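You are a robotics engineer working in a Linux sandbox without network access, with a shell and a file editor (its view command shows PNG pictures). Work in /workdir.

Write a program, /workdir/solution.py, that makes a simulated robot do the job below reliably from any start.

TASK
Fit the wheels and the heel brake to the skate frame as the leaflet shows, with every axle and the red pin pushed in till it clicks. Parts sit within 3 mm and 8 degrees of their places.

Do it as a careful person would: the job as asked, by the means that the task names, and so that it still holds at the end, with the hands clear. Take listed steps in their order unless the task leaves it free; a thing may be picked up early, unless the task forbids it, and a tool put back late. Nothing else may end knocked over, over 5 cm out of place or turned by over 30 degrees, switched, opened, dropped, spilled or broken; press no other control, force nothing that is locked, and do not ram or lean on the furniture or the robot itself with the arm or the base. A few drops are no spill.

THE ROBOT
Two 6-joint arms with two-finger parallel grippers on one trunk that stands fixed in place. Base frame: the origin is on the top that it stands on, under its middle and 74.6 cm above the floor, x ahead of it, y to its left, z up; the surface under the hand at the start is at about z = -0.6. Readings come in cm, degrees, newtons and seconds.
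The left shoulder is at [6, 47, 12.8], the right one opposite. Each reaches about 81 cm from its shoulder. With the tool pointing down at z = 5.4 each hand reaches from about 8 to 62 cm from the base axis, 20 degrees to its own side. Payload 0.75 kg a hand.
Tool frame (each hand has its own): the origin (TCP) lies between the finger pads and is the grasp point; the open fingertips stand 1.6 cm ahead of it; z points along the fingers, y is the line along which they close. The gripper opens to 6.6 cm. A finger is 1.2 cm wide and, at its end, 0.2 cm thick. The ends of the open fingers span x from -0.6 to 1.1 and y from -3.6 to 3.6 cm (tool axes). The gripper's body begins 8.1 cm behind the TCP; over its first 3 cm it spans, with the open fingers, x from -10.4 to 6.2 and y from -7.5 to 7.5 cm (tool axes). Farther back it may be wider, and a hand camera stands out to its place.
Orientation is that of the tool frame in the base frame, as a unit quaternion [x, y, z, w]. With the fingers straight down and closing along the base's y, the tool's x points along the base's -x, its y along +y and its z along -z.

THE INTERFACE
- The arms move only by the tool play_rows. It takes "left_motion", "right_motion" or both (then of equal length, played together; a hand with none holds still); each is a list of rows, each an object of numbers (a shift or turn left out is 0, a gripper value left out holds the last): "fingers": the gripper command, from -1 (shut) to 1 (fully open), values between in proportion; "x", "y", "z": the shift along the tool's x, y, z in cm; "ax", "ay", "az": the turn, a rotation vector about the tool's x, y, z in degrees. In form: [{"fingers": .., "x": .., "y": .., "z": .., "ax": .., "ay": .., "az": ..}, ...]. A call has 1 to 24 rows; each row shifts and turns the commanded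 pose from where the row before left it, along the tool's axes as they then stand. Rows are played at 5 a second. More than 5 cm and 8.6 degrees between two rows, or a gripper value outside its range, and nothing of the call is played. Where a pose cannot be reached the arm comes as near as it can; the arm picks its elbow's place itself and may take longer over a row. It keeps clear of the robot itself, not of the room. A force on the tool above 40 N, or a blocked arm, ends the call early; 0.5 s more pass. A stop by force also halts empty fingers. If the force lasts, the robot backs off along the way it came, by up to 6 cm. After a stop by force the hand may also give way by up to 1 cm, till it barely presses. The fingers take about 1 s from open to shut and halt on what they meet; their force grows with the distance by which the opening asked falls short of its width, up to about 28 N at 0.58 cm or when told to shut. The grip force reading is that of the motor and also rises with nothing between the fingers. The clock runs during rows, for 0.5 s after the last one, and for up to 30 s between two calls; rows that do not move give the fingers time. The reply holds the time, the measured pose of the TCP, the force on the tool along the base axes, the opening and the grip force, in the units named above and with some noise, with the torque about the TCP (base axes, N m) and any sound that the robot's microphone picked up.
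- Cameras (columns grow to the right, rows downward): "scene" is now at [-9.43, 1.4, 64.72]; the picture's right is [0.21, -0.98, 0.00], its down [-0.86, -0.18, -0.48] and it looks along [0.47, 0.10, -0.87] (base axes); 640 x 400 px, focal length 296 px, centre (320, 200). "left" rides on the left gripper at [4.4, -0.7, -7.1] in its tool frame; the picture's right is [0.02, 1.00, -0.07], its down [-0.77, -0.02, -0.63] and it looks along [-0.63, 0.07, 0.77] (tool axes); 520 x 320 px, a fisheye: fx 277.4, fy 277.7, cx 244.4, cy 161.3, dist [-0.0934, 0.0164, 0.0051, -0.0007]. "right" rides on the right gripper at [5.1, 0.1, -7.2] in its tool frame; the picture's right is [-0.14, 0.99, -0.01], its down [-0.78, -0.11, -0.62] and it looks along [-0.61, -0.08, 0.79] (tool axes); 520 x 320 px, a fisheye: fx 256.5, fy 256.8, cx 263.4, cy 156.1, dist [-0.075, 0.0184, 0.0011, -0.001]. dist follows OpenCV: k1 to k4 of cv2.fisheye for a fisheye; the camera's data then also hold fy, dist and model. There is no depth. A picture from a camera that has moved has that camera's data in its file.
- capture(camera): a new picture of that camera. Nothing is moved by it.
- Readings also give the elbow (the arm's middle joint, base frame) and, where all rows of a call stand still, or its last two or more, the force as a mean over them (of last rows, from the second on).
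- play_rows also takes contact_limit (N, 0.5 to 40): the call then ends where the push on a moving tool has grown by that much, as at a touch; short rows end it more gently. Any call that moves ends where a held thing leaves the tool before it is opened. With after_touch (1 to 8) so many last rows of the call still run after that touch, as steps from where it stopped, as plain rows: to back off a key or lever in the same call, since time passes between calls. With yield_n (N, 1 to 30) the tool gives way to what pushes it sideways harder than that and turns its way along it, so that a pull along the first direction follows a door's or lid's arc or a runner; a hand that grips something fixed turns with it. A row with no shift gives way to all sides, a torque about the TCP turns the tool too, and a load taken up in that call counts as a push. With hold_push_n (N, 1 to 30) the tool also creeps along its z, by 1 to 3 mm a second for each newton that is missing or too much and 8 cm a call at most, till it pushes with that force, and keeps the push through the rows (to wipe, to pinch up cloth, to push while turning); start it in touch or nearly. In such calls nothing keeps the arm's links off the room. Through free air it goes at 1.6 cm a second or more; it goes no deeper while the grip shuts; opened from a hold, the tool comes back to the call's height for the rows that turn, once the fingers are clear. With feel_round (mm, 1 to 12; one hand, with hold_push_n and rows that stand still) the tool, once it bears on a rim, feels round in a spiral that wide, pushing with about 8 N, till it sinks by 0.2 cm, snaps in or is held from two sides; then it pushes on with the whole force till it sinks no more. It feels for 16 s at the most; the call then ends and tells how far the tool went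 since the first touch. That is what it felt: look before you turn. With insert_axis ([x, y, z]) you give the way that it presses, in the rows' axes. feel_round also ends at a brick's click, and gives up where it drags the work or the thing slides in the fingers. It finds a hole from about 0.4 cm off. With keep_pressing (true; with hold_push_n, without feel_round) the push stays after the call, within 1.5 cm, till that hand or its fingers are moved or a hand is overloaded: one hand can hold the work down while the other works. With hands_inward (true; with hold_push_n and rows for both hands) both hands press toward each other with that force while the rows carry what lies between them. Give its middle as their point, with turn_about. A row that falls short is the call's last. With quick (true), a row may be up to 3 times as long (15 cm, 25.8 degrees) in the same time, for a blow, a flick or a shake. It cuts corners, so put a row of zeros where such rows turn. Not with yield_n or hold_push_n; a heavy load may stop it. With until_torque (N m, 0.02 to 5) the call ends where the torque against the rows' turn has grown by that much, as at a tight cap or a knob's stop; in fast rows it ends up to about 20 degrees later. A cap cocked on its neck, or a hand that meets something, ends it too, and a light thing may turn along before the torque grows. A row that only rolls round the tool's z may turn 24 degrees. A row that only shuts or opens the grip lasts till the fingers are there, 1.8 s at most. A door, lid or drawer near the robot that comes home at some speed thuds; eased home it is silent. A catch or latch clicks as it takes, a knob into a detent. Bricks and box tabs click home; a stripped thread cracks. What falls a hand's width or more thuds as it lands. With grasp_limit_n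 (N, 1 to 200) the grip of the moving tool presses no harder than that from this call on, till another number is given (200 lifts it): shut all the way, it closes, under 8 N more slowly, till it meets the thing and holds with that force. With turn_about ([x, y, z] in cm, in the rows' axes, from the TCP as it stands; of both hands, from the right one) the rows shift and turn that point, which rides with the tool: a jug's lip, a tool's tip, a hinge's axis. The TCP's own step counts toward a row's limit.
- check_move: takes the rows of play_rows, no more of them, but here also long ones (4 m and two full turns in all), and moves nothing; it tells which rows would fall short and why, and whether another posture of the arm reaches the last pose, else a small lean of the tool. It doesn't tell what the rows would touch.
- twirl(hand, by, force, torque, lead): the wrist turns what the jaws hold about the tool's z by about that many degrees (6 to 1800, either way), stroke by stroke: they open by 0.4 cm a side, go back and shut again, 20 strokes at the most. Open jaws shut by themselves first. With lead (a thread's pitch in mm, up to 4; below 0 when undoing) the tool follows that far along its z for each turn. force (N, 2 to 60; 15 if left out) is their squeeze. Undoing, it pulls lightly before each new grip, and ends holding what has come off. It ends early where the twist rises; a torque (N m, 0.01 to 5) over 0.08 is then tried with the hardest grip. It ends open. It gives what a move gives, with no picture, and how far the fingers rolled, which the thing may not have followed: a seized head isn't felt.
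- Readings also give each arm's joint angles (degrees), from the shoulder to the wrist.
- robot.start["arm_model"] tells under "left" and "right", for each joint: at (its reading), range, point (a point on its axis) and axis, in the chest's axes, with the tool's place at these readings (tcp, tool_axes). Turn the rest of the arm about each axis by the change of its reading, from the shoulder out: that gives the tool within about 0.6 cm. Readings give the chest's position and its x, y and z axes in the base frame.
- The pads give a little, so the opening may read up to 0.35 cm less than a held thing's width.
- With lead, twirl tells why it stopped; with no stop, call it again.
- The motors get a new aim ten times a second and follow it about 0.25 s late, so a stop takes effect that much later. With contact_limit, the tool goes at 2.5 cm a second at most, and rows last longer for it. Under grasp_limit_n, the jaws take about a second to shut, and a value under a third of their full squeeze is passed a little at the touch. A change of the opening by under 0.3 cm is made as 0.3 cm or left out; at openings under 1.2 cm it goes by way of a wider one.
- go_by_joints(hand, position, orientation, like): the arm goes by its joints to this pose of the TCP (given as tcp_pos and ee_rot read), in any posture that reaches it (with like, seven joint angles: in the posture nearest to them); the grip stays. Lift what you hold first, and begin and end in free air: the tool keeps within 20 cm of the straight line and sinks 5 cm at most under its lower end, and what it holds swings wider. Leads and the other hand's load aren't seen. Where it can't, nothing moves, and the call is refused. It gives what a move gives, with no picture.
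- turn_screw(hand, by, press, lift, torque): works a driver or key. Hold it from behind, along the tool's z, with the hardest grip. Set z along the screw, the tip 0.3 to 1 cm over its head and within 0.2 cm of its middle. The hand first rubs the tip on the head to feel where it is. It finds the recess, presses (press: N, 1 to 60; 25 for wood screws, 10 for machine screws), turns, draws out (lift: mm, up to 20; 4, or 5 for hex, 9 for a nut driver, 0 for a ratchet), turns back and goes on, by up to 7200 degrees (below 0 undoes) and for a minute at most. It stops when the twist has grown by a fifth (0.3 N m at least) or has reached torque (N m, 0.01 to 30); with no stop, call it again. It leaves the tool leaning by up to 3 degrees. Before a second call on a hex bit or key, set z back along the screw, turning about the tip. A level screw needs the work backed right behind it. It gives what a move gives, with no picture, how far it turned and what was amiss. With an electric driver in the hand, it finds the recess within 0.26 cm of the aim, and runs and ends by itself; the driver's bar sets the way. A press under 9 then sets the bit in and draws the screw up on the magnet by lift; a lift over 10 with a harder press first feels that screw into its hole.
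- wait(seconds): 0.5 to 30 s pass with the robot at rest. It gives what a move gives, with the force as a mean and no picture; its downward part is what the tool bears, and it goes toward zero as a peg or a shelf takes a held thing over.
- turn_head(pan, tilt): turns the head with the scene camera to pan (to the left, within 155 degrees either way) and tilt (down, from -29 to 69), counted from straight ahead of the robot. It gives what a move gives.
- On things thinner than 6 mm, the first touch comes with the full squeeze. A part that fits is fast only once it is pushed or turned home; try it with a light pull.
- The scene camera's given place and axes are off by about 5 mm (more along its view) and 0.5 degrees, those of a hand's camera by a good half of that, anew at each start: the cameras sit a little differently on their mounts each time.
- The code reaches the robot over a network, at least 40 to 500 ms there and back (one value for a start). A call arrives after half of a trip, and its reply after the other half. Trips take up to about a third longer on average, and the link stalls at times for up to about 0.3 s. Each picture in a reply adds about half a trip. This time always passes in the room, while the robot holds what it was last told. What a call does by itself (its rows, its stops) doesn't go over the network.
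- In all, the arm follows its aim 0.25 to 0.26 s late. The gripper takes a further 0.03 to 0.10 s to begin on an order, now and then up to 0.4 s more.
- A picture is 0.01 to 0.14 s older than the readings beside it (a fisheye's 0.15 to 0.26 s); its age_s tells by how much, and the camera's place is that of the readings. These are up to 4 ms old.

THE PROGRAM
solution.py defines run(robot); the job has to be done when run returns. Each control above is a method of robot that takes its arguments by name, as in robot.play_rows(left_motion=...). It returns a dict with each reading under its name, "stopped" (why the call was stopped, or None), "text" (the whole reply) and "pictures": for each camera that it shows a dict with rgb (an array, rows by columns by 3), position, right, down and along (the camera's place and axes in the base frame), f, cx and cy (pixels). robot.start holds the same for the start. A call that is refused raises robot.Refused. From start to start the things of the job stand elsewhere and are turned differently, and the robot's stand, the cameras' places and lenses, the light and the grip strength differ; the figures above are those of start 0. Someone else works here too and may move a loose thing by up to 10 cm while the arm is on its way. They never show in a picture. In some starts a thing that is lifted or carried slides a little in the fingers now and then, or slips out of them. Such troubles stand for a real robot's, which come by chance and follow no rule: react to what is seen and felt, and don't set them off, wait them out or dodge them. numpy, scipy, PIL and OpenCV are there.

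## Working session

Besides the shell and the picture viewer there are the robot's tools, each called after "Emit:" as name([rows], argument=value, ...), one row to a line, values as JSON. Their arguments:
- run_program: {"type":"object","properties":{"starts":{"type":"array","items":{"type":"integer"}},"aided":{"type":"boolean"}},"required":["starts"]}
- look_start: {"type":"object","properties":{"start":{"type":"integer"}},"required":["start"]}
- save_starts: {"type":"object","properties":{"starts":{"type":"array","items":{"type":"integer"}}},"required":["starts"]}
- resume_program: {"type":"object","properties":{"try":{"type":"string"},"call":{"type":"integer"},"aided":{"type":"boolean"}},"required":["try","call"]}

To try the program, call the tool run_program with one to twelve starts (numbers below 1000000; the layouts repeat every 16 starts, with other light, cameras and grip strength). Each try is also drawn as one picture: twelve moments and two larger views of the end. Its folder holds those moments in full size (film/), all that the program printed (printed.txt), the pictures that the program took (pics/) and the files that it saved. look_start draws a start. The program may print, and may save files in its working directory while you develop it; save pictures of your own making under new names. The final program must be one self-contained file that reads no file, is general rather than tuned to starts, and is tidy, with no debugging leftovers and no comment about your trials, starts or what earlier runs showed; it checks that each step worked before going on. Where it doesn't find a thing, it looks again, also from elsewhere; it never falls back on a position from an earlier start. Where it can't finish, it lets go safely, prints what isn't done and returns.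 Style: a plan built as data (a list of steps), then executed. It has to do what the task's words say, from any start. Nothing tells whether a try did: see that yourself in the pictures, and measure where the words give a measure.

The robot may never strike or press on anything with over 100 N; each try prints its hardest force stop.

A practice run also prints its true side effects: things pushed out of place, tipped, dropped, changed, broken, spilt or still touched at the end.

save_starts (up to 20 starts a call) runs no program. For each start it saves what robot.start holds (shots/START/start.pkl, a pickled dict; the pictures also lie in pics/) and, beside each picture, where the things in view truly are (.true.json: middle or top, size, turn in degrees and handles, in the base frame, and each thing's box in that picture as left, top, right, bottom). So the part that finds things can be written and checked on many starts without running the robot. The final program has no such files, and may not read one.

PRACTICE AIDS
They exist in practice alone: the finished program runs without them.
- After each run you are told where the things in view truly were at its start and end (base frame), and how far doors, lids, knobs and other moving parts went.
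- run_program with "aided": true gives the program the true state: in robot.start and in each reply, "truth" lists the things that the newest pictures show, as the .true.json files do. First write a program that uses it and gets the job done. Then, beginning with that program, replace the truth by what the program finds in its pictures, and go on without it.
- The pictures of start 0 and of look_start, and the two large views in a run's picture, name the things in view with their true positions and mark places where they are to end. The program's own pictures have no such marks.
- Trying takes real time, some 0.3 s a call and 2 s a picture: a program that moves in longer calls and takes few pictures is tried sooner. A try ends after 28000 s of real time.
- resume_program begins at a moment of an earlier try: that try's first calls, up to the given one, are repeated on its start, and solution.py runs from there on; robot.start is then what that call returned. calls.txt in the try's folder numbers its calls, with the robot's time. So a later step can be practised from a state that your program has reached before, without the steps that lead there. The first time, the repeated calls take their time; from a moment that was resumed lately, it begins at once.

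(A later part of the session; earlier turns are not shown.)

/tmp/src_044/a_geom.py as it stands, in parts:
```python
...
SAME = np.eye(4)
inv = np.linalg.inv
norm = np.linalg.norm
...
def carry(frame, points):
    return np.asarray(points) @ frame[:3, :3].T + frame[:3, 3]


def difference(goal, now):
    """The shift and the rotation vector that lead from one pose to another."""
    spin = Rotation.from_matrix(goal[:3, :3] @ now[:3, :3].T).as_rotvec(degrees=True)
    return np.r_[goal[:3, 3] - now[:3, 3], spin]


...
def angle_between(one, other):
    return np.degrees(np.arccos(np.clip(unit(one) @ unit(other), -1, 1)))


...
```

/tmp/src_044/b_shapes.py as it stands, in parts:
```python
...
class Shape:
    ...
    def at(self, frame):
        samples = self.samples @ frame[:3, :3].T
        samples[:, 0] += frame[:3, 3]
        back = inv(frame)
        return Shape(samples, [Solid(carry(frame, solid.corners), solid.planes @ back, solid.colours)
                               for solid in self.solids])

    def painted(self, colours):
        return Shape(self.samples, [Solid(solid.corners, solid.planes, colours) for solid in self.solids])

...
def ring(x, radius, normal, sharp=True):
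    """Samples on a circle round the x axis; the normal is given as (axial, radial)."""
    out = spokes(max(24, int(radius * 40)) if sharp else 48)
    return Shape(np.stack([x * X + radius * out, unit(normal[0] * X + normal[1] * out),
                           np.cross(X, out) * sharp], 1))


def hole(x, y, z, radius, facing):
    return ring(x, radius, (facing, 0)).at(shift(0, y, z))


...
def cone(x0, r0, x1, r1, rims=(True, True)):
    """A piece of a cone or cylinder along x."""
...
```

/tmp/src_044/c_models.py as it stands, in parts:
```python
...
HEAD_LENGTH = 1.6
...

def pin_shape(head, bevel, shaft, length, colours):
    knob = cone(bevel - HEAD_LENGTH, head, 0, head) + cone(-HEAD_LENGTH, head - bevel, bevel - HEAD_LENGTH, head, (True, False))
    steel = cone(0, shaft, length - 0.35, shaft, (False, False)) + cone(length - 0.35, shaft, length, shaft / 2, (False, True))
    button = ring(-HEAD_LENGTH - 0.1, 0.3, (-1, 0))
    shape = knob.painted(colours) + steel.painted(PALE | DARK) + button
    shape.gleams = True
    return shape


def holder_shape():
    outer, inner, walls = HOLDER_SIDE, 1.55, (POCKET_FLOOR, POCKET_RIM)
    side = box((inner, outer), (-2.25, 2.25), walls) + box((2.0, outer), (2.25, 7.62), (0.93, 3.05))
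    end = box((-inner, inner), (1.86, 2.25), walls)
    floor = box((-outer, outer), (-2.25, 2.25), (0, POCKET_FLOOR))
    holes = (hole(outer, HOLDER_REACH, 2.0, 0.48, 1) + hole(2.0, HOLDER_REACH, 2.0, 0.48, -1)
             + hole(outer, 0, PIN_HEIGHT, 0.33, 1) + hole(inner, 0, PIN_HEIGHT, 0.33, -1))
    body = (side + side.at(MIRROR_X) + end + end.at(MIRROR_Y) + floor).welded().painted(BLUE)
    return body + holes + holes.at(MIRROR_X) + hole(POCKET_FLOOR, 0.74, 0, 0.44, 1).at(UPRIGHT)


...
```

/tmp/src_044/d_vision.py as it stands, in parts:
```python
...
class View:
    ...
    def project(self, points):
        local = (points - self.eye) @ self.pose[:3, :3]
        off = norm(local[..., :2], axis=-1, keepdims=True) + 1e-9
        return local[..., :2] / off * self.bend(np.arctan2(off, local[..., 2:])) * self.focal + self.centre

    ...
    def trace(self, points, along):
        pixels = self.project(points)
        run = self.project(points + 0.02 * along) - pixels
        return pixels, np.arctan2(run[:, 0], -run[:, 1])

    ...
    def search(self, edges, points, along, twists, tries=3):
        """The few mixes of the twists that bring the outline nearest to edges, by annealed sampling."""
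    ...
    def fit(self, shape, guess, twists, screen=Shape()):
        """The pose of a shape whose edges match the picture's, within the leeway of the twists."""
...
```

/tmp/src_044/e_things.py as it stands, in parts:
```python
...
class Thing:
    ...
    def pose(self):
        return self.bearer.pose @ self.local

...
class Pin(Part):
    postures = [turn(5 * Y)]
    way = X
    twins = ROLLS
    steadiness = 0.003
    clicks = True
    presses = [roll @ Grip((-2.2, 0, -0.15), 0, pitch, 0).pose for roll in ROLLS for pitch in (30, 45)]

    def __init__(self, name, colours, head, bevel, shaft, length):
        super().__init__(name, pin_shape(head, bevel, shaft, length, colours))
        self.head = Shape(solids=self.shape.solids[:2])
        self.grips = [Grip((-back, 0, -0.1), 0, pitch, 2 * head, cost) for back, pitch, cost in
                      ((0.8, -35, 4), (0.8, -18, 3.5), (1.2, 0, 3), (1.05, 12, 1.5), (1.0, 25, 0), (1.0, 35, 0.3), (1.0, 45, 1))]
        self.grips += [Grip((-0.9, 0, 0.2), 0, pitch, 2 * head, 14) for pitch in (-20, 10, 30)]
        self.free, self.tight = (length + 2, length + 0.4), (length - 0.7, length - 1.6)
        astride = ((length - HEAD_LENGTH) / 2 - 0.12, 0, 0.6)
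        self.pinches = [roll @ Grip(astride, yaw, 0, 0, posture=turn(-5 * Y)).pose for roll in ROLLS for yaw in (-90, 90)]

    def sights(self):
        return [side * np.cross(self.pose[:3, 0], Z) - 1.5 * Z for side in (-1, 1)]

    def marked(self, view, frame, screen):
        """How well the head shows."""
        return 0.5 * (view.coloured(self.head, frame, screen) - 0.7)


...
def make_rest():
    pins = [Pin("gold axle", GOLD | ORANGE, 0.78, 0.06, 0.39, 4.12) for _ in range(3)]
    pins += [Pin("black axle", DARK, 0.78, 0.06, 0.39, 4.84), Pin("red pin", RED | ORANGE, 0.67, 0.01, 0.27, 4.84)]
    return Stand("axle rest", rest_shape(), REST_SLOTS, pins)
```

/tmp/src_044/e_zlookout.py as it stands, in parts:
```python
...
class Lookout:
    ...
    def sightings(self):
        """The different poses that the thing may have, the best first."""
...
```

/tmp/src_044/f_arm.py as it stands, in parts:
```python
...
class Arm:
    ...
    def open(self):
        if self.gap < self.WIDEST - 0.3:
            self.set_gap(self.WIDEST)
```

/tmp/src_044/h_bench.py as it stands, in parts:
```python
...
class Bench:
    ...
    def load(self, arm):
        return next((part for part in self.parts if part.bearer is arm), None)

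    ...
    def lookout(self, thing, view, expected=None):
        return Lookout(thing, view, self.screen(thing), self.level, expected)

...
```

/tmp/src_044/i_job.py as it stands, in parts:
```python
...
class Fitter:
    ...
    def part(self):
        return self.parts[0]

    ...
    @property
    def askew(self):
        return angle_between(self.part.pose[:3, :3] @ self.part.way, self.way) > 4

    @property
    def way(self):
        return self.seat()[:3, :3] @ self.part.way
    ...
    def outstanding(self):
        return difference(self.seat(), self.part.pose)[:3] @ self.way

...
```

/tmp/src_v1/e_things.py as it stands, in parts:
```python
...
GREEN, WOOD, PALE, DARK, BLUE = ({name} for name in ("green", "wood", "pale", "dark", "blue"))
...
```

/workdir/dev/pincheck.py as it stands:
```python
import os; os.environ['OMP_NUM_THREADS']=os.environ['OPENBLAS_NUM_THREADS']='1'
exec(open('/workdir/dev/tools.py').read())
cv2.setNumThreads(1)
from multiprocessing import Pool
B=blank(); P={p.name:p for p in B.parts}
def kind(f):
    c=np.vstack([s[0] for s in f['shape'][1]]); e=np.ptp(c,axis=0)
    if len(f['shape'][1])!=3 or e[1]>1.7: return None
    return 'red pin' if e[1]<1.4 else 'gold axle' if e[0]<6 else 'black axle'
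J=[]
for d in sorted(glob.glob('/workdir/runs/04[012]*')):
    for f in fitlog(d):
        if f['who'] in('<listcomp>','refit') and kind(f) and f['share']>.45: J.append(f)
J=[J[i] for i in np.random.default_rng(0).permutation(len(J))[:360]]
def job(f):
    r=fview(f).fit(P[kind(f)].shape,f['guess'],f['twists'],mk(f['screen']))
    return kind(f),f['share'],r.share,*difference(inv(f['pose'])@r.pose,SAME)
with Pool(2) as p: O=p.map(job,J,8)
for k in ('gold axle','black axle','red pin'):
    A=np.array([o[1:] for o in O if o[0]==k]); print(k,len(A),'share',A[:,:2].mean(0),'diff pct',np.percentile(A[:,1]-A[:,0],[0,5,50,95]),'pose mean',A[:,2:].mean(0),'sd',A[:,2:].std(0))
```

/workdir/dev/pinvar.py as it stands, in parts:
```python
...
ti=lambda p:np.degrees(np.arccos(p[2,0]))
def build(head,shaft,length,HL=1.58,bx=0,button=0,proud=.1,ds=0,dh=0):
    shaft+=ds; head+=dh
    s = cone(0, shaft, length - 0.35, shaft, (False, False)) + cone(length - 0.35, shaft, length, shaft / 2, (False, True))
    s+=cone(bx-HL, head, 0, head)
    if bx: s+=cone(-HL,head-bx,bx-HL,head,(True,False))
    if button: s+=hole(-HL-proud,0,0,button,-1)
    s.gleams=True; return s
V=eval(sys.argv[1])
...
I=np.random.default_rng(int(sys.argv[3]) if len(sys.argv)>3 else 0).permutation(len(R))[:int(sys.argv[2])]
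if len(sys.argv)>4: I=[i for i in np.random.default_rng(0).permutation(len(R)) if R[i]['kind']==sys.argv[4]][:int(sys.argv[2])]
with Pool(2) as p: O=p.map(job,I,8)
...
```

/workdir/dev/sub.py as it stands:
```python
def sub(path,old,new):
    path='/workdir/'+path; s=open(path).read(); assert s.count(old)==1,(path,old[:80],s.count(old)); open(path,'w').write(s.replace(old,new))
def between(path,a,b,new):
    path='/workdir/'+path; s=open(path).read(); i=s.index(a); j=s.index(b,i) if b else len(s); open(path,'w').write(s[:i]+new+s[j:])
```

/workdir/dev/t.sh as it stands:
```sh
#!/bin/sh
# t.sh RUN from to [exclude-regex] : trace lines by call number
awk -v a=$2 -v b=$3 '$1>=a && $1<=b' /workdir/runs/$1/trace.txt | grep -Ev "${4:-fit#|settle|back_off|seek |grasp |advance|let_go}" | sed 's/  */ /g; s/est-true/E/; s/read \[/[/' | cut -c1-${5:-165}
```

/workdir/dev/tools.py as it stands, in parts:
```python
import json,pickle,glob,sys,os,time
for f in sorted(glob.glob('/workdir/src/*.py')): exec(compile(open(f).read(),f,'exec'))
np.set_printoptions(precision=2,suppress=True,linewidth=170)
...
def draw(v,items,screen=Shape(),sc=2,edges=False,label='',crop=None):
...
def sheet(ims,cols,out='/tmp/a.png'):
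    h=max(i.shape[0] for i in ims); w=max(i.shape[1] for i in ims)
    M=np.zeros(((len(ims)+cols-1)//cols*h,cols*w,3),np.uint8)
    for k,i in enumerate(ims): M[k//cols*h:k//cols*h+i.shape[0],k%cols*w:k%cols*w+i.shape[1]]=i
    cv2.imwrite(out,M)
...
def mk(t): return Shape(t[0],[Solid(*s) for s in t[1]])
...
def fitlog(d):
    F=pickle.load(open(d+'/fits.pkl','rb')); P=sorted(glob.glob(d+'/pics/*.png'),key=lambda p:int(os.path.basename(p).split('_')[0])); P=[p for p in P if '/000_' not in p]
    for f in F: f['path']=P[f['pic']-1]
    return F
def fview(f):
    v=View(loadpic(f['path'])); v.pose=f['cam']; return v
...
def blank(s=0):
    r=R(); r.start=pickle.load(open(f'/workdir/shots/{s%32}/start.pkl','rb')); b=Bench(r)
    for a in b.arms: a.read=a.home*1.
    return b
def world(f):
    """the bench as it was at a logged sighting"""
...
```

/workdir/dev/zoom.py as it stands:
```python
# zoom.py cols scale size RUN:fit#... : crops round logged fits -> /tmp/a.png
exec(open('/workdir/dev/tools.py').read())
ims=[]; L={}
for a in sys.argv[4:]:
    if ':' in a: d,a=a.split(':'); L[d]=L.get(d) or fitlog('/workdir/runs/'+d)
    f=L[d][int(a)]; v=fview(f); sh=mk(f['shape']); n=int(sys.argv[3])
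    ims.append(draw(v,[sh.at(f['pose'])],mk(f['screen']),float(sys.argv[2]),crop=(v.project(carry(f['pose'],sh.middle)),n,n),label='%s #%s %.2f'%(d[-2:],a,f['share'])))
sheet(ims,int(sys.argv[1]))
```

```bash
cd /workdir && dev/t.sh 045_start412 293 299 agreed | grep 'genexpr' | cut -c1-60; N=$(dev/t.sh 045_start412 295 295 agreed | grep 'genexpr' | sed 's/.*fit#\([0-9]*\).*/\1/' | tr '\n' ' '); M=$(dev/t.sh 045_start412 299 299 agreed | grep 'genexpr' | head -1| sed 's/.*fit#\([0-9]*\).*/\1/'); python dev/zoom.py 3 3.2 150 045_start417:399 403 404 045_start412:$N $M
```

```text
 293 fit#247 <genexpr> share 0.69 seen 88 mix 0.2 
 293 fit#248 <genexpr> share 0.71 seen 92 mix 0.2 
 295 fit#250 <genexpr> share 0.71 seen 81 mix 0.6 
 295 fit#251 <genexpr> share 0.78 seen 88 mix 0.7 
 299 fit#253 <genexpr> share 0.76 seen 90 mix 0.1 
 299 fit#254 <genexpr> share 0.79 seen 94 mix 0.5 
```

View /tmp/a.png

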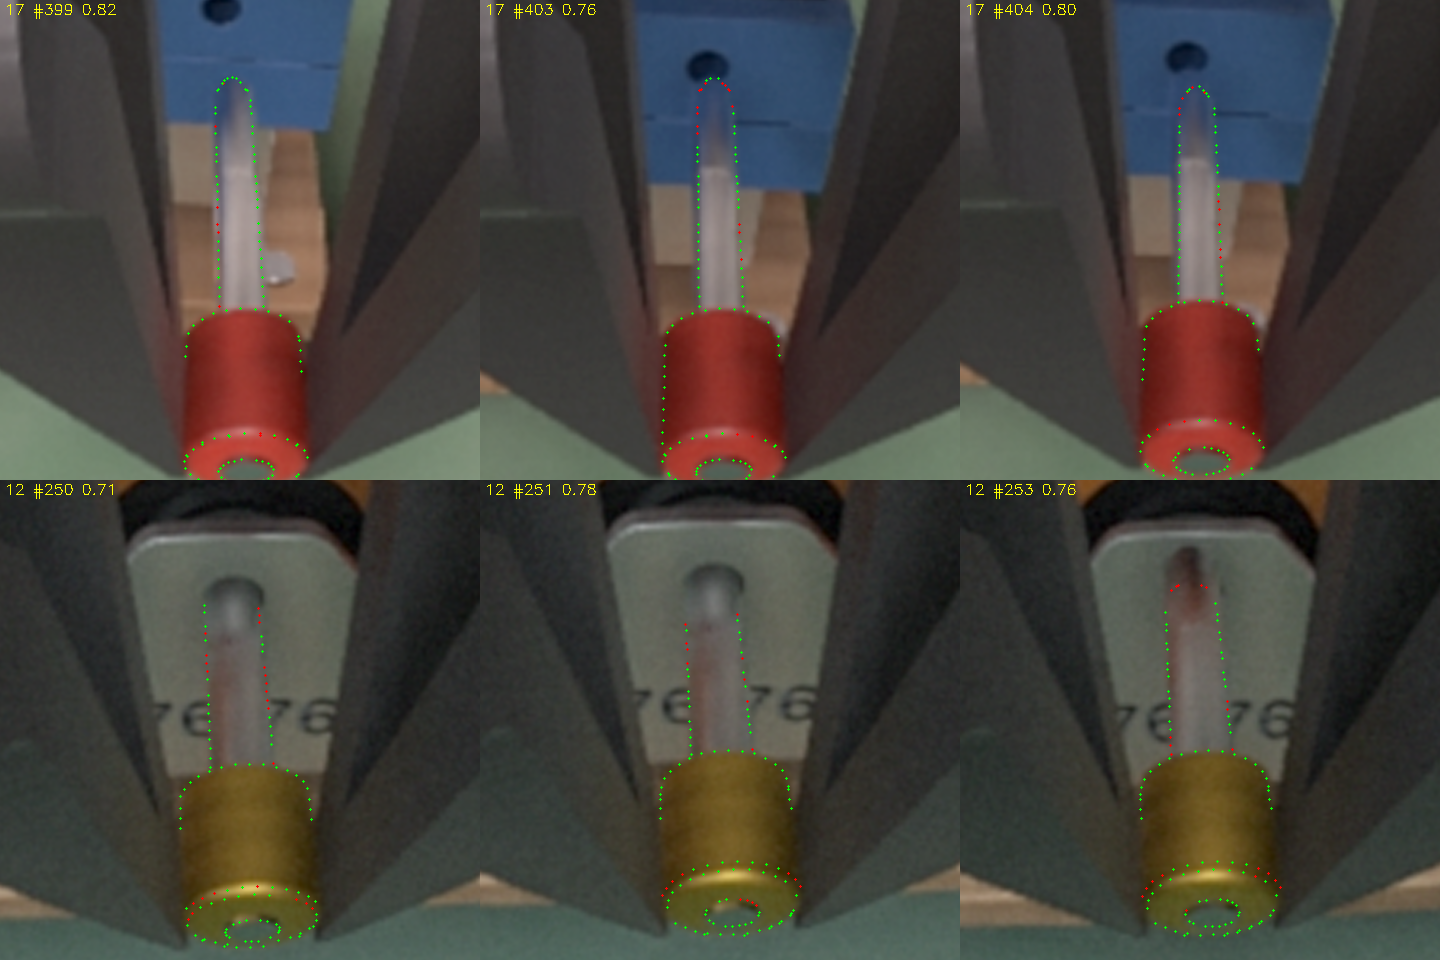

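```bash
cd /workdir && python dev/pinset.py && python - <<'EOF'
exec(open('dev/sub.py').read())
sub('dev/pinvar.py',"ds=0,dh=0):","ds=0,dh=0,cyl=0,third=0,br=None):")
sub('dev/pinvar.py',"cone(-HL,head-bx,","cone(-HL,head-(br or bx),")
sub('dev/pinvar.py',"    if button: s+=hole(-HL-proud,0,0,button,-1)\n","    if button: s+=cone(-HL-proud,button,-HL,button,(True,False))+hole(-HL,0,0,button+.0,-1) if cyl else hole(-HL-proud,0,0,button,-1)\n    if cyl>1: s+=ring(-HL,button,(-1,1))\n    if third: s+=ring(third-HL,head,(0,1))\n")
sub('dev/pinvar.py',"R[i]['kind']==sys.argv[4]]","R[i]['kind']==sys.argv[4] and angle_between(R[i]['guess'][:3,0],R[i]['guess'][:3,3]-R[i]['cam'][:3,3])>float(sys.argv[5])]")
EOF
python - <<'EOF'
exec(open('/workdir/dev/tools.py').read())
R=pickle.load(open('/tmp/pinset.pkl','rb'))
for k in ('gold','black','red'): print(k,np.histogram([angle_between(r['guess'][:3,0],r['guess'][:3,3]-r['cam'][:3,3]) for r in R if r['kind']==k],range(10,111,10))[0])
EOF
time python dev/pinvar.py "{k:dict(dict(HL=1.6,button=.3,ds=.02,bx=.06),**v) for k,v in dict(now={},cyl=dict(cyl=2),cyl8=dict(cyl=2,proud=.07),third=dict(cyl=2,proud=.08,third=.16),big=dict(cyl=2,proud=.08,bx=.13,br=.06),big2=dict(cyl=2,proud=.08,bx=.09,br=.04)).items()}" 200 1 gold 50
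```

```text
1946 Counter({'gold': 1224, 'red': 363, 'black': 359}) Counter({'040': 348, '026': 257, '029': 235, '044': 215, '037': 176, '043': 139, '031': 122, '028': 121, '030': 100, '042': 97, '027': 88, '036': 26, '035': 22})
true off guess>4: Counter({'gold': 84, 'red': 21, 'black': 4})
gold [  1 167 771 191  78  12   0   2   2   0]
black [  0  17 136 157  48   1   0   0   0   0]
red [  0   0   7 275  49  16  16   0   0   0]
now share 0.79 | slid err from good guess: mean 0.9 pct [0.8 2.1 2.5 6.8] from off guess [0.9 1.6 2.3]
    thr:false/missed % 0.000:3.1/4 0.020:3.1/10 0.040:3.1/17 0.060:3.1/31 0.075:1.6/38 0.100:1.6/53
cyl share 0.77 | slid err from good guess: mean 0.5 pct [0.8 2.1 2.3 3. ] from off guess [0.9 1.6 2.3]
    thr:false/missed % 0.000:0.0/1 0.020:0.0/3 0.040:0.0/11 0.060:0.0/26 0.075:0.0/35 0.100:0.0/61
cyl8 share 0.78 | slid err from good guess: mean -0.5 pct [0.9 3.3 4.2 4.5] from off guess [1.  1.9 3. ]
    thr:false/missed % 0.000:9.4/5 0.020:3.1/6 0.040:0.0/9 0.060:0.0/17 0.075:0.0/37 0.100:0.0/59
third share 0.77 | slid err from good guess: mean -1.0 pct [1.4 3.3 3.6 4.1] from off guess [1.4 2.6 3.3]
    thr:false/missed % 0.000:6.2/4 0.020:4.7/4 0.040:0.0/9 0.060:0.0/19 0.075:0.0/34 0.100:0.0/62
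big share 0.79 | slid err from good guess: mean -0.9 pct [0.8 1.6 2.5 4.5] from off guess [0.8 1.3 1.7]
    thr:false/missed % 0.000:1.6/1 0.020:0.0/1 0.040:0.0/4 0.060:0.0/16 0.075:0.0/23 0.100:0.0/46
big2 share 0.80 | slid err from good guess: mean -0.4 pct [0.5 1.1 1.6 5.3] from off guess [0.5 0.8 1.3]
    thr:false/missed % 0.000:1.6/4 0.020:1.6/4 0.040:0.0/7 0.060:0.0/21 0.075:0.0/32 0.100:0.0/45
real	0m57.655s
user	1m49.747s
sys	0m1.372s
```

```bash
cd /workdir && time python dev/pinvar.py "{k:dict(dict(HL=1.6,button=.3,ds=.02,bx=.06),**v) for k,v in dict(now={},big2=dict(cyl=2,proud=.08,bx=.09,br=.04),big3=dict(cyl=2,proud=.1,bx=.10,br=.04),big4=dict(cyl=2,proud=.09,bx=.08,br=.04)).items()}" 330 1 gold 0; time python dev/pinvar.py "{k:dict(dict(HL=1.6,button=.3,ds=.02,bx=.01),**v) for k,v in dict(now={},cyl=dict(cyl=2,proud=.09),big2=dict(cyl=2,proud=.08,bx=.09,br=.04),big4=dict(cyl=2,proud=.09,bx=.08,br=.04),big4w=dict(cyl=2,proud=.09,bx=.08,br=.04,dh=.02,ds=.04)).items()}" 250 1 red 0
```

```text
now share 0.82 | slid err from good guess: mean -0.3 pct [0.5 1.3 1.7 2.3] from off guess [0.6 1.  1.3]
    thr:false/missed % 0.000:0.0/1 0.020:0.0/2 0.040:0.0/3 0.060:0.0/4 0.075:0.0/5 0.100:0.0/9
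big2 share 0.82 | slid err from good guess: mean -1.0 pct [1.  1.9 2.1 2.5] from off guess [1.  1.5 1.9]
    thr:false/missed % 0.000:0.0/1 0.020:0.0/1 0.040:0.0/1 0.060:0.0/3 0.075:0.0/5 0.100:0.0/7
big3 share 0.81 | slid err from good guess: mean -1.0 pct [1.1 1.9 2.3 4.6] from off guess [1.  1.4 1.9]
    thr:false/missed % 0.000:0.3/0 0.020:0.3/0 0.040:0.0/1 0.060:0.0/2 0.075:0.0/3 0.100:0.0/8
big4 share 0.82 | slid err from good guess: mean -0.9 pct [0.9 1.7 2.  4.2] from off guess [0.9 1.4 1.7]
    thr:false/missed % 0.000:0.3/0 0.020:0.0/0 0.040:0.0/1 0.060:0.0/2 0.075:0.0/5 0.100:0.0/8
now share 0.83 | slid err from good guess: mean -0.1 pct [0.4 1.5 2.7 5.7] from off guess [0.5 1.  1.7]
    thr:false/missed % 0.000:2.2/3 0.020:1.3/4 0.040:0.9/6 0.060:0.4/6 0.075:0.4/8 0.100:0.0/18
cyl share 0.80 | slid err from good guess: mean -0.8 pct [0.7 2.4 3.3 5.4] from off guess [0.7 1.5 2.8]
    thr:false/missed % 0.000:2.7/5 0.020:0.4/6 0.040:0.0/8 0.060:0.0/11 0.075:0.0/15 0.100:0.0/28
big2 share 0.79 | slid err from good guess: mean -0.3 pct [0.5 1.4 1.8 3.3] from off guess [0.5 0.9 1.5]
    thr:false/missed % 0.000:0.0/2 0.020:0.0/2 0.040:0.0/3 0.060:0.0/6 0.075:0.0/9 0.100:0.0/24
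big4 share 0.79 | slid err from good guess: mean -0.1 pct [0.4 1.1 2.  4.3] from off guess [0.4 0.7 1.2]
    thr:false/missed % 0.000:0.4/2 0.020:0.0/2 0.040:0.0/3 0.060:0.0/6 0.075:0.0/8 0.100:0.0/26
big4w share 0.78 | slid err from good guess: mean -0.5 pct [0.6 1.3 1.8 5.1] from off guess [0.6 1.  1.5]
    thr:false/missed % 0.000:0.4/0 0.020:0.0/1 0.040:0.0/3 0.060:0.0/5 0.075:0.0/8 0.100:0.0/22
real	2m16.200s
user	4m19.025s
sys	0m3.500s

real	2m11.713s
user	4m11.184s
sys	0m2.945s
```

```bash
cd /workdir && V="{k:dict(dict(HL=1.6,button=.3,ds=.02,cyl=2,proud=.09,bx=.08,br=.04),**v) for k,v in dict(big4={},b28=dict(button=.285),br6=dict(br=.06),p11=dict(proud=.11,br=.05),hl=dict(HL=1.63,br=.05)).items()}"; for k in gold red black; do echo $k; python dev/pinvar.py "$V" 200 1 $k 0; done
```

```text
gold
big4 share 0.82 | slid err from good guess: mean -0.9 pct [0.9 1.7 2.  2.6] from off guess [0.9 1.4 1.7]
    thr:false/missed % 0.000:0.0/0 0.020:0.0/0 0.040:0.0/0 0.060:0.0/2 0.075:0.0/3 0.100:0.0/6
b28 share 0.81 | slid err from good guess: mean -0.7 pct [0.8 1.7 1.9 2.5] from off guess [0.8 1.3 1.7]
    thr:false/missed % 0.000:0.0/0 0.020:0.0/0 0.040:0.0/0 0.060:0.0/1 0.075:0.0/1 0.100:0.0/6
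br6 share 0.81 | slid err from good guess: mean -0.5 pct [0.5 1.4 1.7 1.9] from off guess [0.6 1.1 1.4]
    thr:false/missed % 0.000:0.0/0 0.020:0.0/0 0.040:0.0/0 0.060:0.0/0 0.075:0.0/4 0.100:0.0/7
p11 share 0.81 | slid err from good guess: mean -0.5 pct [0.6 1.4 1.7 2.5] from off guess [0.6 1.  1.4]
    thr:false/missed % 0.000:0.0/0 0.020:0.0/0 0.040:0.0/0 0.060:0.0/2 0.075:0.0/4 0.100:0.0/9
hl share 0.82 | slid err from good guess: mean -0.4 pct [0.5 1.3 1.6 2.5] from off guess [0.6 0.9 1.3]
    thr:false/missed % 0.000:0.0/0 0.020:0.0/0 0.040:0.0/0 0.060:0.0/2 0.075:0.0/2 0.100:0.0/9
red
big4 share 0.79 | slid err from good guess: mean -0.1 pct [0.4 1.1 2.  4.3] from off guess [0.4 0.7 1.2]
    thr:false/missed % 0.000:0.6/2 0.020:0.0/3 0.040:0.0/4 0.060:0.0/6 0.075:0.0/8 0.100:0.0/26
b28 share 0.80 | slid err from good guess: mean 0.1 pct [0.4 1.  2.  4. ] from off guess [0.4 0.7 1.3]
    thr:false/missed % 0.000:1.1/2 0.020:0.6/2 0.040:0.0/4 0.060:0.0/6 0.075:0.0/10 0.100:0.0/24
br6 share 0.77 | slid err from good guess: mean 0.5 pct [0.4 1.2 2.  4.4] from off guess [0.5 0.9 1.3]
    thr:false/missed % 0.000:0.6/2 0.020:0.6/3 0.040:0.0/4 0.060:0.0/7 0.075:0.0/12 0.100:0.0/28
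p11 share 0.76 | slid err from good guess: mean 0.4 pct [0.4 1.1 2.5 4.3] from off guess [0.5 0.8 1.3]
    thr:false/missed % 0.000:0.6/2 0.020:0.6/2 0.040:0.0/5 0.060:0.0/8 0.075:0.0/16 0.100:0.0/36
hl share 0.79 | slid err from good guess: mean 0.5 pct [0.5 1.2 2.2 5.4] from off guess [0.5 0.9 1.5]
    thr:false/missed % 0.000:0.6/4 0.020:0.6/4 0.040:0.0/6 0.060:0.0/9 0.075:0.0/16 0.100:0.0/28
black
big4 share 0.73 | slid err from good guess: mean -0.7 pct [0.7 1.4 1.7 3.7] from off guess [0.6 1.  1.4]
    thr:false/missed % 0.000:0.5/0 0.020:0.5/0 0.040:0.0/0 0.060:0.0/0 0.075:0.0/4 0.100:0.0/14
b28 share 0.72 | slid err from good guess: mean -0.5 pct [0.5 1.2 1.5 2.2] from off guess [0.4 0.8 1.2]
    thr:false/missed % 0.000:0.0/0 0.020:0.0/0 0.040:0.0/0 0.060:0.0/1 0.075:0.0/4 0.100:0.0/14
br6 share 0.73 | slid err from good guess: mean -0.2 pct [0.4 0.9 1.3 2. ] from off guess [0.4 0.6 0.9]
    thr:false/missed % 0.000:0.0/0 0.020:0.0/0 0.040:0.0/0 0.060:0.0/0 0.075:0.0/2 0.100:0.0/11
p11 share 0.73 | slid err from good guess: mean -0.3 pct [0.4 0.9 1.1 3.1] from off guess [0.4 0.6 0.9]
    thr:false/missed % 0.000:0.0/0 0.020:0.0/0 0.040:0.0/0 0.060:0.0/0 0.075:0.0/2 0.100:0.0/8
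hl share 0.74 | slid err from good guess: mean -0.2 pct [0.3 0.9 1.8 3.3] from off guess [0.4 0.6 0.9]
    thr:false/missed % 0.000:0.0/0 0.020:0.0/0 0.040:0.0/0 0.060:0.0/0 0.075:0.0/0 0.100:0.0/6
```

```bash
cd /workdir && python - <<'EOF'
import re
exec(open('dev/sub.py').read())
s=open('src/c_models.py').read()
a=s.index('def pin_shape'); b=s.index('def holder_shape')
s=s[:a]+'''def pin_shape(head, shaft, length, colours):
    end = -HEAD_LENGTH
    knob = cone(end + 0.08, head, 0, head) + cone(end, head - 0.05, end + 0.08, head, (True, False))
    button = cone(end - 0.09, 0.285, end, 0.285, (True, False)) + ring(end, 0.285, (-1, 1))
    shank = cone(0, shaft, length - 0.35, shaft, (False, False)) + cone(length - 0.35, shaft, length, shaft / 2, (False, True))
    shape = knob.painted(colours) + (button + shank).painted(PALE | DARK)
    shape.gleams = True
    return shape


'''+s[b:]
open('src/c_models.py','w').write(s)
sub('src/e_things.py',"head, bevel, shaft, length):","head, shaft, length):")
sub('src/e_things.py',"pin_shape(head, bevel, shaft","pin_shape(head, shaft")
sub('src/e_things.py',"0.78, 0.06, 0.39, 4.12)","0.78, 0.39, 4.12)")
sub('src/e_things.py',"0.78, 0.06, 0.39, 4.84)","0.78, 0.39, 4.84)")
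sub('src/e_things.py',"0.67, 0.01, 0.27, 4.84)","0.67, 0.27, 4.84)")
sub('src/e_things.py',"steadiness = 0.003\n","steadiness = 0.0035\n")
sub('src/i_job.py','''    def askew(self):
        return angle_between(self.part.pose[:3, :3] @ self.part.way, self.way) > 4
''','''    def askew(self):
        """Whether the part leans too much to go on; once it is in the mouth of its seat, that guides it."""
        entered = self.outstanding() < self.part.tight[0] + 0.25
        return angle_between(self.part.pose[:3, :3] @ self.part.way, self.way) > (11 if entered else 4)
''')
EOF
cat > /tmp/c.py <<'EOF'
exec(open('/workdir/dev/tools.py').read())
P={p.name:p for p in blank().parts}
for run,ks,name in (('045_start412',(247,250,253),'gold axle'),('045_start417',(399,403,407,411),'red pin'),('042_start300',(182,185,188),'gold axle')):
    F=fitlog('/workdir/runs/'+run)
    for k in ks:
        v=fview(F[k]); a,b=(v.fit(P[name].shape,f['guess'],f['twists'],mk(f['screen'])) for f in F[k:k+2])
        print(run,k,'%.2f gain %.3f'%(a.share,b.merit-a.merit),difference(inv(F[k]['guess'])@a.pose,SAME)[3:],difference(inv(F[k]['guess'])@b.pose,SAME)[3:])
EOF
python /tmp/c.py; python dev/pincheck.py
```

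```text
045_start412 247 0.72 gain 0.007 [0.   0.02 0.13] [0.01 0.08 0.23]
045_start412 250 0.73 gain 0.011 [-0.    0.28 -0.11] [-0.03  1.18 -0.2 ]
045_start412 253 0.73 gain 0.030 [-0.   -0.19 -0.01] [ 0.02 -7.97  0.2 ]
045_start417 399 0.76 gain 0.022 [-0.01  0.2   0.32] [-0.23  0.75  0.51]
045_start417 403 0.70 gain 0.048 [ 0.01 -0.01 -0.75] [-0.03  3.05 -1.39]
045_start417 407 0.73 gain -0.000 [-0.   -0.17  0.11] [-0.14 -1.28  0.23]
045_start417 411 0.73 gain -0.009 [ 0.   -0.13  0.08] [-0.05 -1.38  0.24]
042_start300 182 0.84 gain 0.018 [-0.   -0.02  0.1 ] [0.02 0.09 0.08]
042_start300 185 0.78 gain 0.007 [ 0.    0.11 -0.33] [ 0.09  0.42 -0.51]
042_start300 188 0.73 gain 0.099 [ 0.   -0.08 -0.09] [ 0.11 -6.68 -0.51]
gold axle 206 share [0.77 0.8 ] diff pct [-0.2  -0.07  0.01  0.19] pose mean [ 0.01  0.   -0.   -0.   -0.04 -0.08] sd [0.11 0.03 0.03 0.03 0.84 0.36]
black axle 62 share [0.75 0.76] diff pct [-0.19 -0.14  0.    0.16] pose mean [ 0.01 -0.   -0.    0.    0.03 -0.12] sd [0.09 0.   0.02 0.01 0.86 0.23]
red pin 92 share [0.77 0.77] diff pct [-0.29 -0.1  -0.    0.14] pose mean [ 0.02 -0.    0.   -0.    0.17  0.07] sd [0.13 0.01 0.02 0.01 0.59 0.28]
```

```bash
cd /workdir && sed -i 's/steadiness = 0.0035/steadiness = 0.004/' src/e_things.py && cat >> dev/pincheck.py <<'EOF'
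ims=[]
for i in np.argsort([o[2]-o[1] for o in O])[:12]:
    f=J[i]; v=fview(f); sh=P[kind(f)].shape; r=v.fit(sh,f['guess'],f['twists'],mk(f['screen']))
    ims.append(draw(v,[sh.at(r.pose)],mk(f['screen']),3,crop=(v.project(carry(r.pose,-.3*X)),100,100),label='%.2f>%.2f dx %.2f'%(f['share'],r.share,O[i][3])))
sheet(ims,4)
EOF
python dev/pincheck.py >/dev/null
```

```text
(no output)
```

View /tmp/a.png

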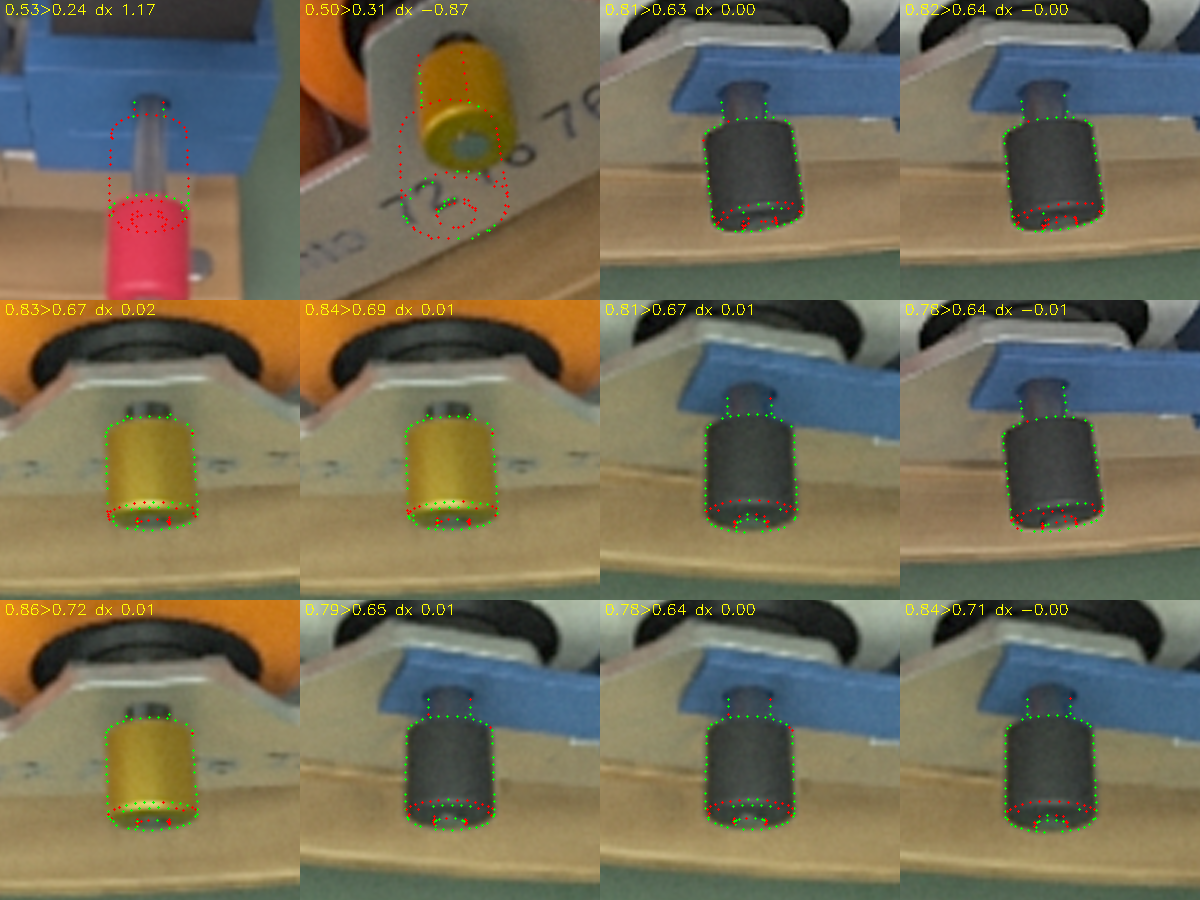

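```bash
cd /workdir && cat > /tmp/c2.py <<'EOF'
import os,re; os.environ['OMP_NUM_THREADS']=os.environ['OPENBLAS_NUM_THREADS']='1'
exec(open('/workdir/dev/tools.py').read())
cv2.setNumThreads(1)
from multiprocessing import Pool
P={p.name:p for p in blank().parts}; J=[]
for d in sorted(glob.glob('/workdir/runs/04[145]*')):
    F=fitlog(d); last=None
    for l in open(d+'/trace.txt'):
        if m:=re.search(r'fit#(\d+) refit',l): last=int(m[1])
        if m:=re.search(r'locate: (gold axle|black axle|red pin)',l): J.append((m[1],F[last]))
def job(j):
    k,f=j; r=fview(f).fit(P[k].shape,f['guess'],f['twists'],mk(f['screen'])); return k,f['share'],r.share
with Pool(2) as p: O=p.map(job,J,8)
for k in P:
    A=np.array([o[1:] for o in O if o[0]==k])
    if len(A): print(k,len(A),np.percentile(A,[0,3,20,50],axis=0).T)
EOF
python /tmp/c2.py; sed -n '/def lookout/,/def refit/p' src/h_bench.py | head -90; grep -n "Lookout(" src/*.py
```

```text
gold axle 234 [[0.7  0.77 0.81 0.84]
 [0.72 0.77 0.81 0.84]]
black axle 78 [[0.72 0.72 0.76 0.8 ]
 [0.66 0.7  0.75 0.79]]
red pin 87 [[0.75 0.75 0.79 0.82]
 [0.72 0.74 0.76 0.79]]
    def lookout(self, thing, view, expected=None):
        return Lookout(thing, view, self.screen(thing), self.level, expected)

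    def adopt(self, thing, frame, view):
        if thing is self.frame:
            self.calibration = Calibration(self.arms, frame)
        thing.put(frame, self.calibration)
        if thing.contents:
            thing.sort(view)

    def find(self, thing, view, least):
        """Takes a thing's pose from a picture, if it shows there well enough; tells whether it does."""
        found = [sighting.pose for sighting in self.lookout(thing, view).sightings() if sighting.score > least]
        if found:
            self.adopt(thing, found[0], view)
        return bool(found)

    def survey(self):
        """Looks round with the scene camera till it has seen everything, or at least the frame."""
        for pan, tilt in self.HEAD_TURNS:
            view = self.overview(pan, tilt)
            if self.frame.found or self.find(self.frame, view, 1.25):
                if all([thing.bearer or self.find(thing, view, 1.05) for thing in self.things]):
                    return
        if not self.frame.found:
            raise Trouble("can't find the skate frame")

    def leads(self, thing):
        """Where to look for a thing: where it was last, where the scene camera sees its like, all over the table."""
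        if thing.local is not None:
            yield thing.middle if thing.found else np.r_[thing.last_seen[:2], self.level + 3]
        for pan, tilt in self.HEAD_TURNS[:3]:
            yield from self.lookout(thing, self.overview(pan, tilt), thing.last_seen).places()
        yield from carry(self.frame.pose, grid((6, -7, -20, 18), (0, 14, -14, 28, -28, 42, -42), 2))

    def examine(self, thing, point):
        """Looks at a point, then from other sides at what shows there; yields what two pictures agree on."""
        before, earlier, sights = None, [], []
        for _ in range(4):
            view = self.look_at(thing, point, sights)
            lookout = self.lookout(thing, view, point)
            found = lookout.sightings()
            agreed = best_first(lookout.agreed(before, sighting) for sighting in found + earlier) if before else []
            if not agreed and not (found and found[0].score > 1.15):
                return
            self.adopt(thing, (agreed + found)[0].pose, view)
            if agreed and norm(thing.middle - point) < 4:
                yield agreed[0].score, thing.pose, view
            before, earlier, point = lookout, found, thing.middle
            sights = [sight for sight in thing.sights() if angle_between(sight, point - view.eye) > 20]

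    def seek(self, thing):
        """Looks for a thing with the hands' cameras; the longer it takes, the less sure a sighting will do."""
        visited, seen = [], []
        for point in self.leads(thing):
            if all(norm(point - other) > 4 for other in visited):
                enough = max(1.5 - 0.04 * len(visited), 1.1)
                visited.append(point)
                with suppress(Trouble):
                    for sighting in self.examine(thing, point):
                        seen.append(sighting)
                        if sighting[0] > enough:
                            break
                score, frame, view = max(seen, key=itemgetter(0), default=(0, None, None))
                if score > enough:
                    thing.seen_close = True
                    return self.adopt(thing, frame, view)
                thing.lose()
        raise Hopeless(f"can't find the {thing.name}")

    def see_frame(self, arm, view):
        return self.calibration.see_frame(arm, view, self.frame.shape, self.screen(self.frame))

    def calibrate(self, arm):
        """Shows a hand's camera its own fingers, and the frame from several sides."""
        side = np.sign(arm.chain.shoulder[1])
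        good = 0
        for place, yaw, distance in ((8, -70, 30), (11, 0, 21), (3, -90, 19), (0, -10, 19), (8, -45, 25), (10, -110, 22)):
            point = carry(self.frame.pose, (0, side * place - 2, 4))
            view = self.look_from(self.viewpoints(arm, point, distance, Shape(), heading(self.frame.pose[:, 0]) + side * yaw))
            self.calibration.see_fingers(arm, view)
            good += self.see_frame(arm, view)
            if good == 4:
                return
        raise Trouble(f"the {arm.side} camera doesn't make out the frame")

    def refit(self, thing, view, shifts, turns, guesses=None):
src/h_bench.py:177:        return Lookout(thing, view, self.screen(thing), self.level, expected)
```

```bash
cd /workdir && cat > /tmp/c3.py <<'EOF'
import os,re; os.environ['OMP_NUM_THREADS']=os.environ['OPENBLAS_NUM_THREADS']='1'
exec(open('/workdir/dev/tools.py').read())
cv2.setNumThreads(1)
from multiprocessing import Pool
J=[]
for d in sorted(glob.glob('/workdir/runs/03[01789]*')+glob.glob('/workdir/runs/041*')):
    for k,f in enumerate(fitlog(d)):
        if f['who'] in('sight gold axle','sight black axle','sight red pin') and f['share']>1.15 or f['who']=='sight axle rest' and d[14:17] in('039','041'): J.append((d[14:],k,f))
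print(len(J))
def job(j):
    d,k,f=j
    try:
        b,t=world(f); v=fview(f); v.arm=None if 'scene' in f['path'] else b.arms[0]
        c=carry(f['pose'],t.shape.middle); S=b.lookout(t,v,None if v.arm is None else c).sightings()
    except Exception as e: return None
    T=[x['centre'] for x in f['truth'] if x['name']==t.name]; n=carry(S[0].pose,t.shape.middle) if S else c+99
    err=lambda p:min([norm(p-x) for x in T],default=-1)
    return f['who'][6:]+(' scene' if v.arm is None else ''),f['share'],S[0].score if S else 0,norm(n-c),err(c),err(n),d,k
with Pool(2) as p: O=[o for o in p.map(job,J,4) if o]
for k in sorted({o[0] for o in O}):
    A=np.array([o[1:4] for o in O if o[0]==k]); print(k,len(A),np.percentile(A[:,:2],[0,10,50],axis=0).T.ravel())
for o in O:
    if o[3]>1.2 or o[2]<o[1]-.2: print(o[0],np.round(o[1:6],2),*o[6:])
EOF
time python /tmp/c3.py
```

```text
138
axle rest 38 [1.62 1.67 1.78 1.62 1.68 1.75]
axle rest scene 20 [1.53 1.63 1.67 1.53 1.58 1.64]
black axle 11 [1.18 1.19 1.41 1.12 1.36 1.47]
black axle scene 1 [1.42 1.42 1.42 1.41 1.41 1.41]
gold axle 17 [1.21 1.26 1.46 0.   1.22 1.35]
gold axle scene 2 [1.24 1.26 1.3  0.   0.13 0.66]
red pin 47 [1.18 1.22 1.52 1.13 1.3  1.56]
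red pin scene 2 [1.34 1.38 1.55 0.   0.18 0.91]
gold axle scene [  1.37   0.   171.47   0.36 146.14] 030_start1 192
red pin scene [  1.34   0.   171.47   0.48 171.17] 030_start1 496
black axle [1.27 1.12 1.32 1.12 1.01] 030_start10 315
black axle [1.43 1.41 1.3  3.45 2.18] 030_start10 316
black axle [ 1.19  1.42  7.73 45.24 41.65] 030_start10 322
black axle [ 1.18  1.49  2.8  41.43 43.06] 030_start10 323
gold axle [  1.27   0.   171.47  23.77 179.81] 030_start40 211
red pin scene [ 1.76  1.82  1.34 -1.   -1.  ] 038_start106 448
real	2m15.509s
user	4m7.276s
sys	0m12.433s
```

```bash
cd /workdir && cat > /tmp/c4.py <<'EOF'
import os,re,sys; os.environ['OMP_NUM_THREADS']=os.environ['OPENBLAS_NUM_THREADS']='1'
exec(open('/workdir/dev/tools.py').read().replace('/workdir/src',sys.argv[1]))
cv2.setNumThreads(1)
for d in sorted(glob.glob('/workdir/runs/02[5-9]*')+glob.glob('/workdir/runs/03*')):
    try: F=fitlog(d)
    except Exception: continue
    for k,f in enumerate(F):
        if f['who'] in('sight gold axle','sight black axle','sight red pin') and 'scene' in f['path'] and 'world' in f:
            b,t=world(f); v=fview(f); known=[p.middle for p in b.parts if p.found and p is not t and p.name==t.name]
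            T=[np.array(x['centre']) for x in f['truth'] if x['name']==t.name and all(norm(m-x['centre'])>1.5 for m in known)]
            if not T: continue
            out=[]
            for e in (None,T[0]+[8,0,8],T[0]+[0,12,8]):
                S=b.lookout(t,v,e).sightings(); out.append(next(('%d:%.2f'%(i,s.score) for i,s in enumerate(S) if norm(carry(s.pose,t.shape.middle)-T[0])<4),'-'))
            print(d[14:],k,t.name[:5],T[0].round(),*out)
EOF
python /tmp/c4.py /tmp/src_041 > /tmp/o1.txt & python /tmp/c4.py /workdir/src > /tmp/o2.txt; wait; paste /tmp/o1.txt <(sed 's/.*\]//' /tmp/o2.txt)
```

```text
027_start10 311 black [ 28. -34.   1.] - - -	 - - -
027_start10 318 black [ 28. -34.   1.] - - -	 - - -
027_start10 323 black [ 28. -34.   1.] - - -	 - - -
027_start10 349 black [ 28. -34.   1.] - - -	 - - -
027_start10 356 black [ 28. -34.   1.] - - -	 - - -
027_start10 360 black [ 28. -34.   1.] - - -	 - - -
027_start10 408 black [ 28. -34.   1.] - - -	 - - -
027_start10 415 black [ 28. -34.   1.] - - -	 - - -
027_start10 418 black [ 28. -34.   1.] - - -	 - - -
027_start10 447 black [ 28. -34.   1.] - - -	 - - -
027_start10 450 black [ 28. -34.   1.] - - -	 - - -
027_start10 455 black [ 28. -34.   1.] - - -	 - - -
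027_start13 293 black [ 10. -22.  -0.] - 0:1.34 -	 - 2:1.33 -
027_start13 363 red p [ 14. -26.  -0.] 0:1.49 0:1.44 0:1.43	 0:1.50 0:1.41 0:1.42
027_start6 283 black [ 19. -25.   1.] - 0:1.31 0:1.30	 - 0:1.24 0:1.22
027_start6 290 black [ 19. -25.   1.] - 0:1.44 0:1.40	 - 0:1.43 0:1.38
027_start6 294 black [ 19. -25.   1.] - 0:1.35 0:1.33	 - 0:1.24 0:1.10
027_start6 308 black [ 19. -25.   1.] - 0:1.27 0:1.30	 - 0:1.27 0:1.21
027_start6 313 black [ 19. -25.   1.] - 0:1.34 0:1.45	 0:1.46 0:1.45 0:1.35
027_start6 316 black [ 19. -25.   1.] - 0:1.37 0:1.28	 - 0:1.31 0:1.28
030_start1 184 gold  [26. -9. -0.] - 0:1.13 -	 - 0:1.08 -
030_start1 186 gold  [26. -9. -0.] 0:1.35 0:1.29 0:1.25	 0:1.32 0:1.28 0:1.25
030_start1 192 gold  [26. -9. -0.] 0:1.36 0:1.30 0:0.97	 - 0:1.32 0:1.27
030_start1 415 red p [ 17. -29.   4.] 0:0.99 0:0.91 -	 0:0.94 - -
030_start1 417 red p [ 17. -29.   4.] - - 0:0.97	 0:0.92 0:0.97 0:0.95
030_start1 423 red p [ 17. -29.   4.] 0:1.01 - -	 - - -
030_start1 432 red p [ 17. -29.   4.] - - -	 - - -
030_start1 434 red p [ 17. -29.   4.] 0:1.08 0:0.97 -	 0:1.22 - -
030_start1 436 red p [ 17. -29.   4.] - - -	 - - -
030_start1 451 red p [ 17. -29.   4.] - - -	 - - -
030_start1 453 red p [ 17. -29.   4.] 0:1.00 - -	 0:1.33 - 0:1.02
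030_start1 455 red p [ 17. -29.   4.] 0:0.93 0:0.93 -	 0:1.02 - -
030_start1 467 red p [ 17. -29.   4.] - - -	 - - -
030_start1 469 red p [ 17. -29.   4.] 0:0.93 - 0:1.04	 - - -
030_start1 471 red p [ 17. -29.   4.] 0:1.04 - -	 0:0.93 - -
030_start1 481 red p [ 17. -29.   4.] - - -	 - - -
030_start1 483 red p [ 17. -29.   4.] 0:0.99 0:0.95 0:0.94	 - 0:1.01 0:1.05
030_start1 485 red p [ 17. -29.   4.] - - -	 - - -
030_start1 494 red p [ 17. -29.   4.] - - -	 0:1.00 - -
030_start1 496 red p [ 17. -29.   4.] 0:0.93 0:0.93 -	 - 0:1.09 0:1.08
030_start1 498 red p [ 17. -29.   4.] - - -	 - - -
030_start10 318 black [ 27. -35.   1.] - - -	 - - -
030_start10 320 black [ 27. -35.   1.] - - -	 - - -
030_start10 326 black [ 27. -35.   1.] - - -	 - - -
030_start40 186 gold  [ 9. -2. -0.] - - -	 - - -
030_start40 188 gold  [ 9. -2. -0.] - - -	 - - -
030_start40 190 gold  [ 9. -2. -0.] - - -	 - - -
030_start43 183 gold  [20. -5.  2.] 0:1.14 0:1.09 0:1.17	 - - 0:1.18
030_start43 289 black [ 17. -14.  -0.] 0:1.53 0:1.45 0:1.46	 0:1.41 0:1.50 0:1.50
031_start34 158 gold  [33. 14.  6.] - - -	 - - -
031_start34 160 gold  [33. 14.  6.] - - -	 - - -
031_start34 162 gold  [33. 14.  6.] - - -	 - - -
035_start32 170 red p [28. -9.  7.] - 0:1.25 0:1.32	 0:1.66 1:1.32 1:1.25
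035_start32 173 red p [28. -9.  7.] - - 0:1.09	 - - -
035_start32 175 red p [28. -9.  7.] 0:1.46 - -	 - 0:1.25 -
```

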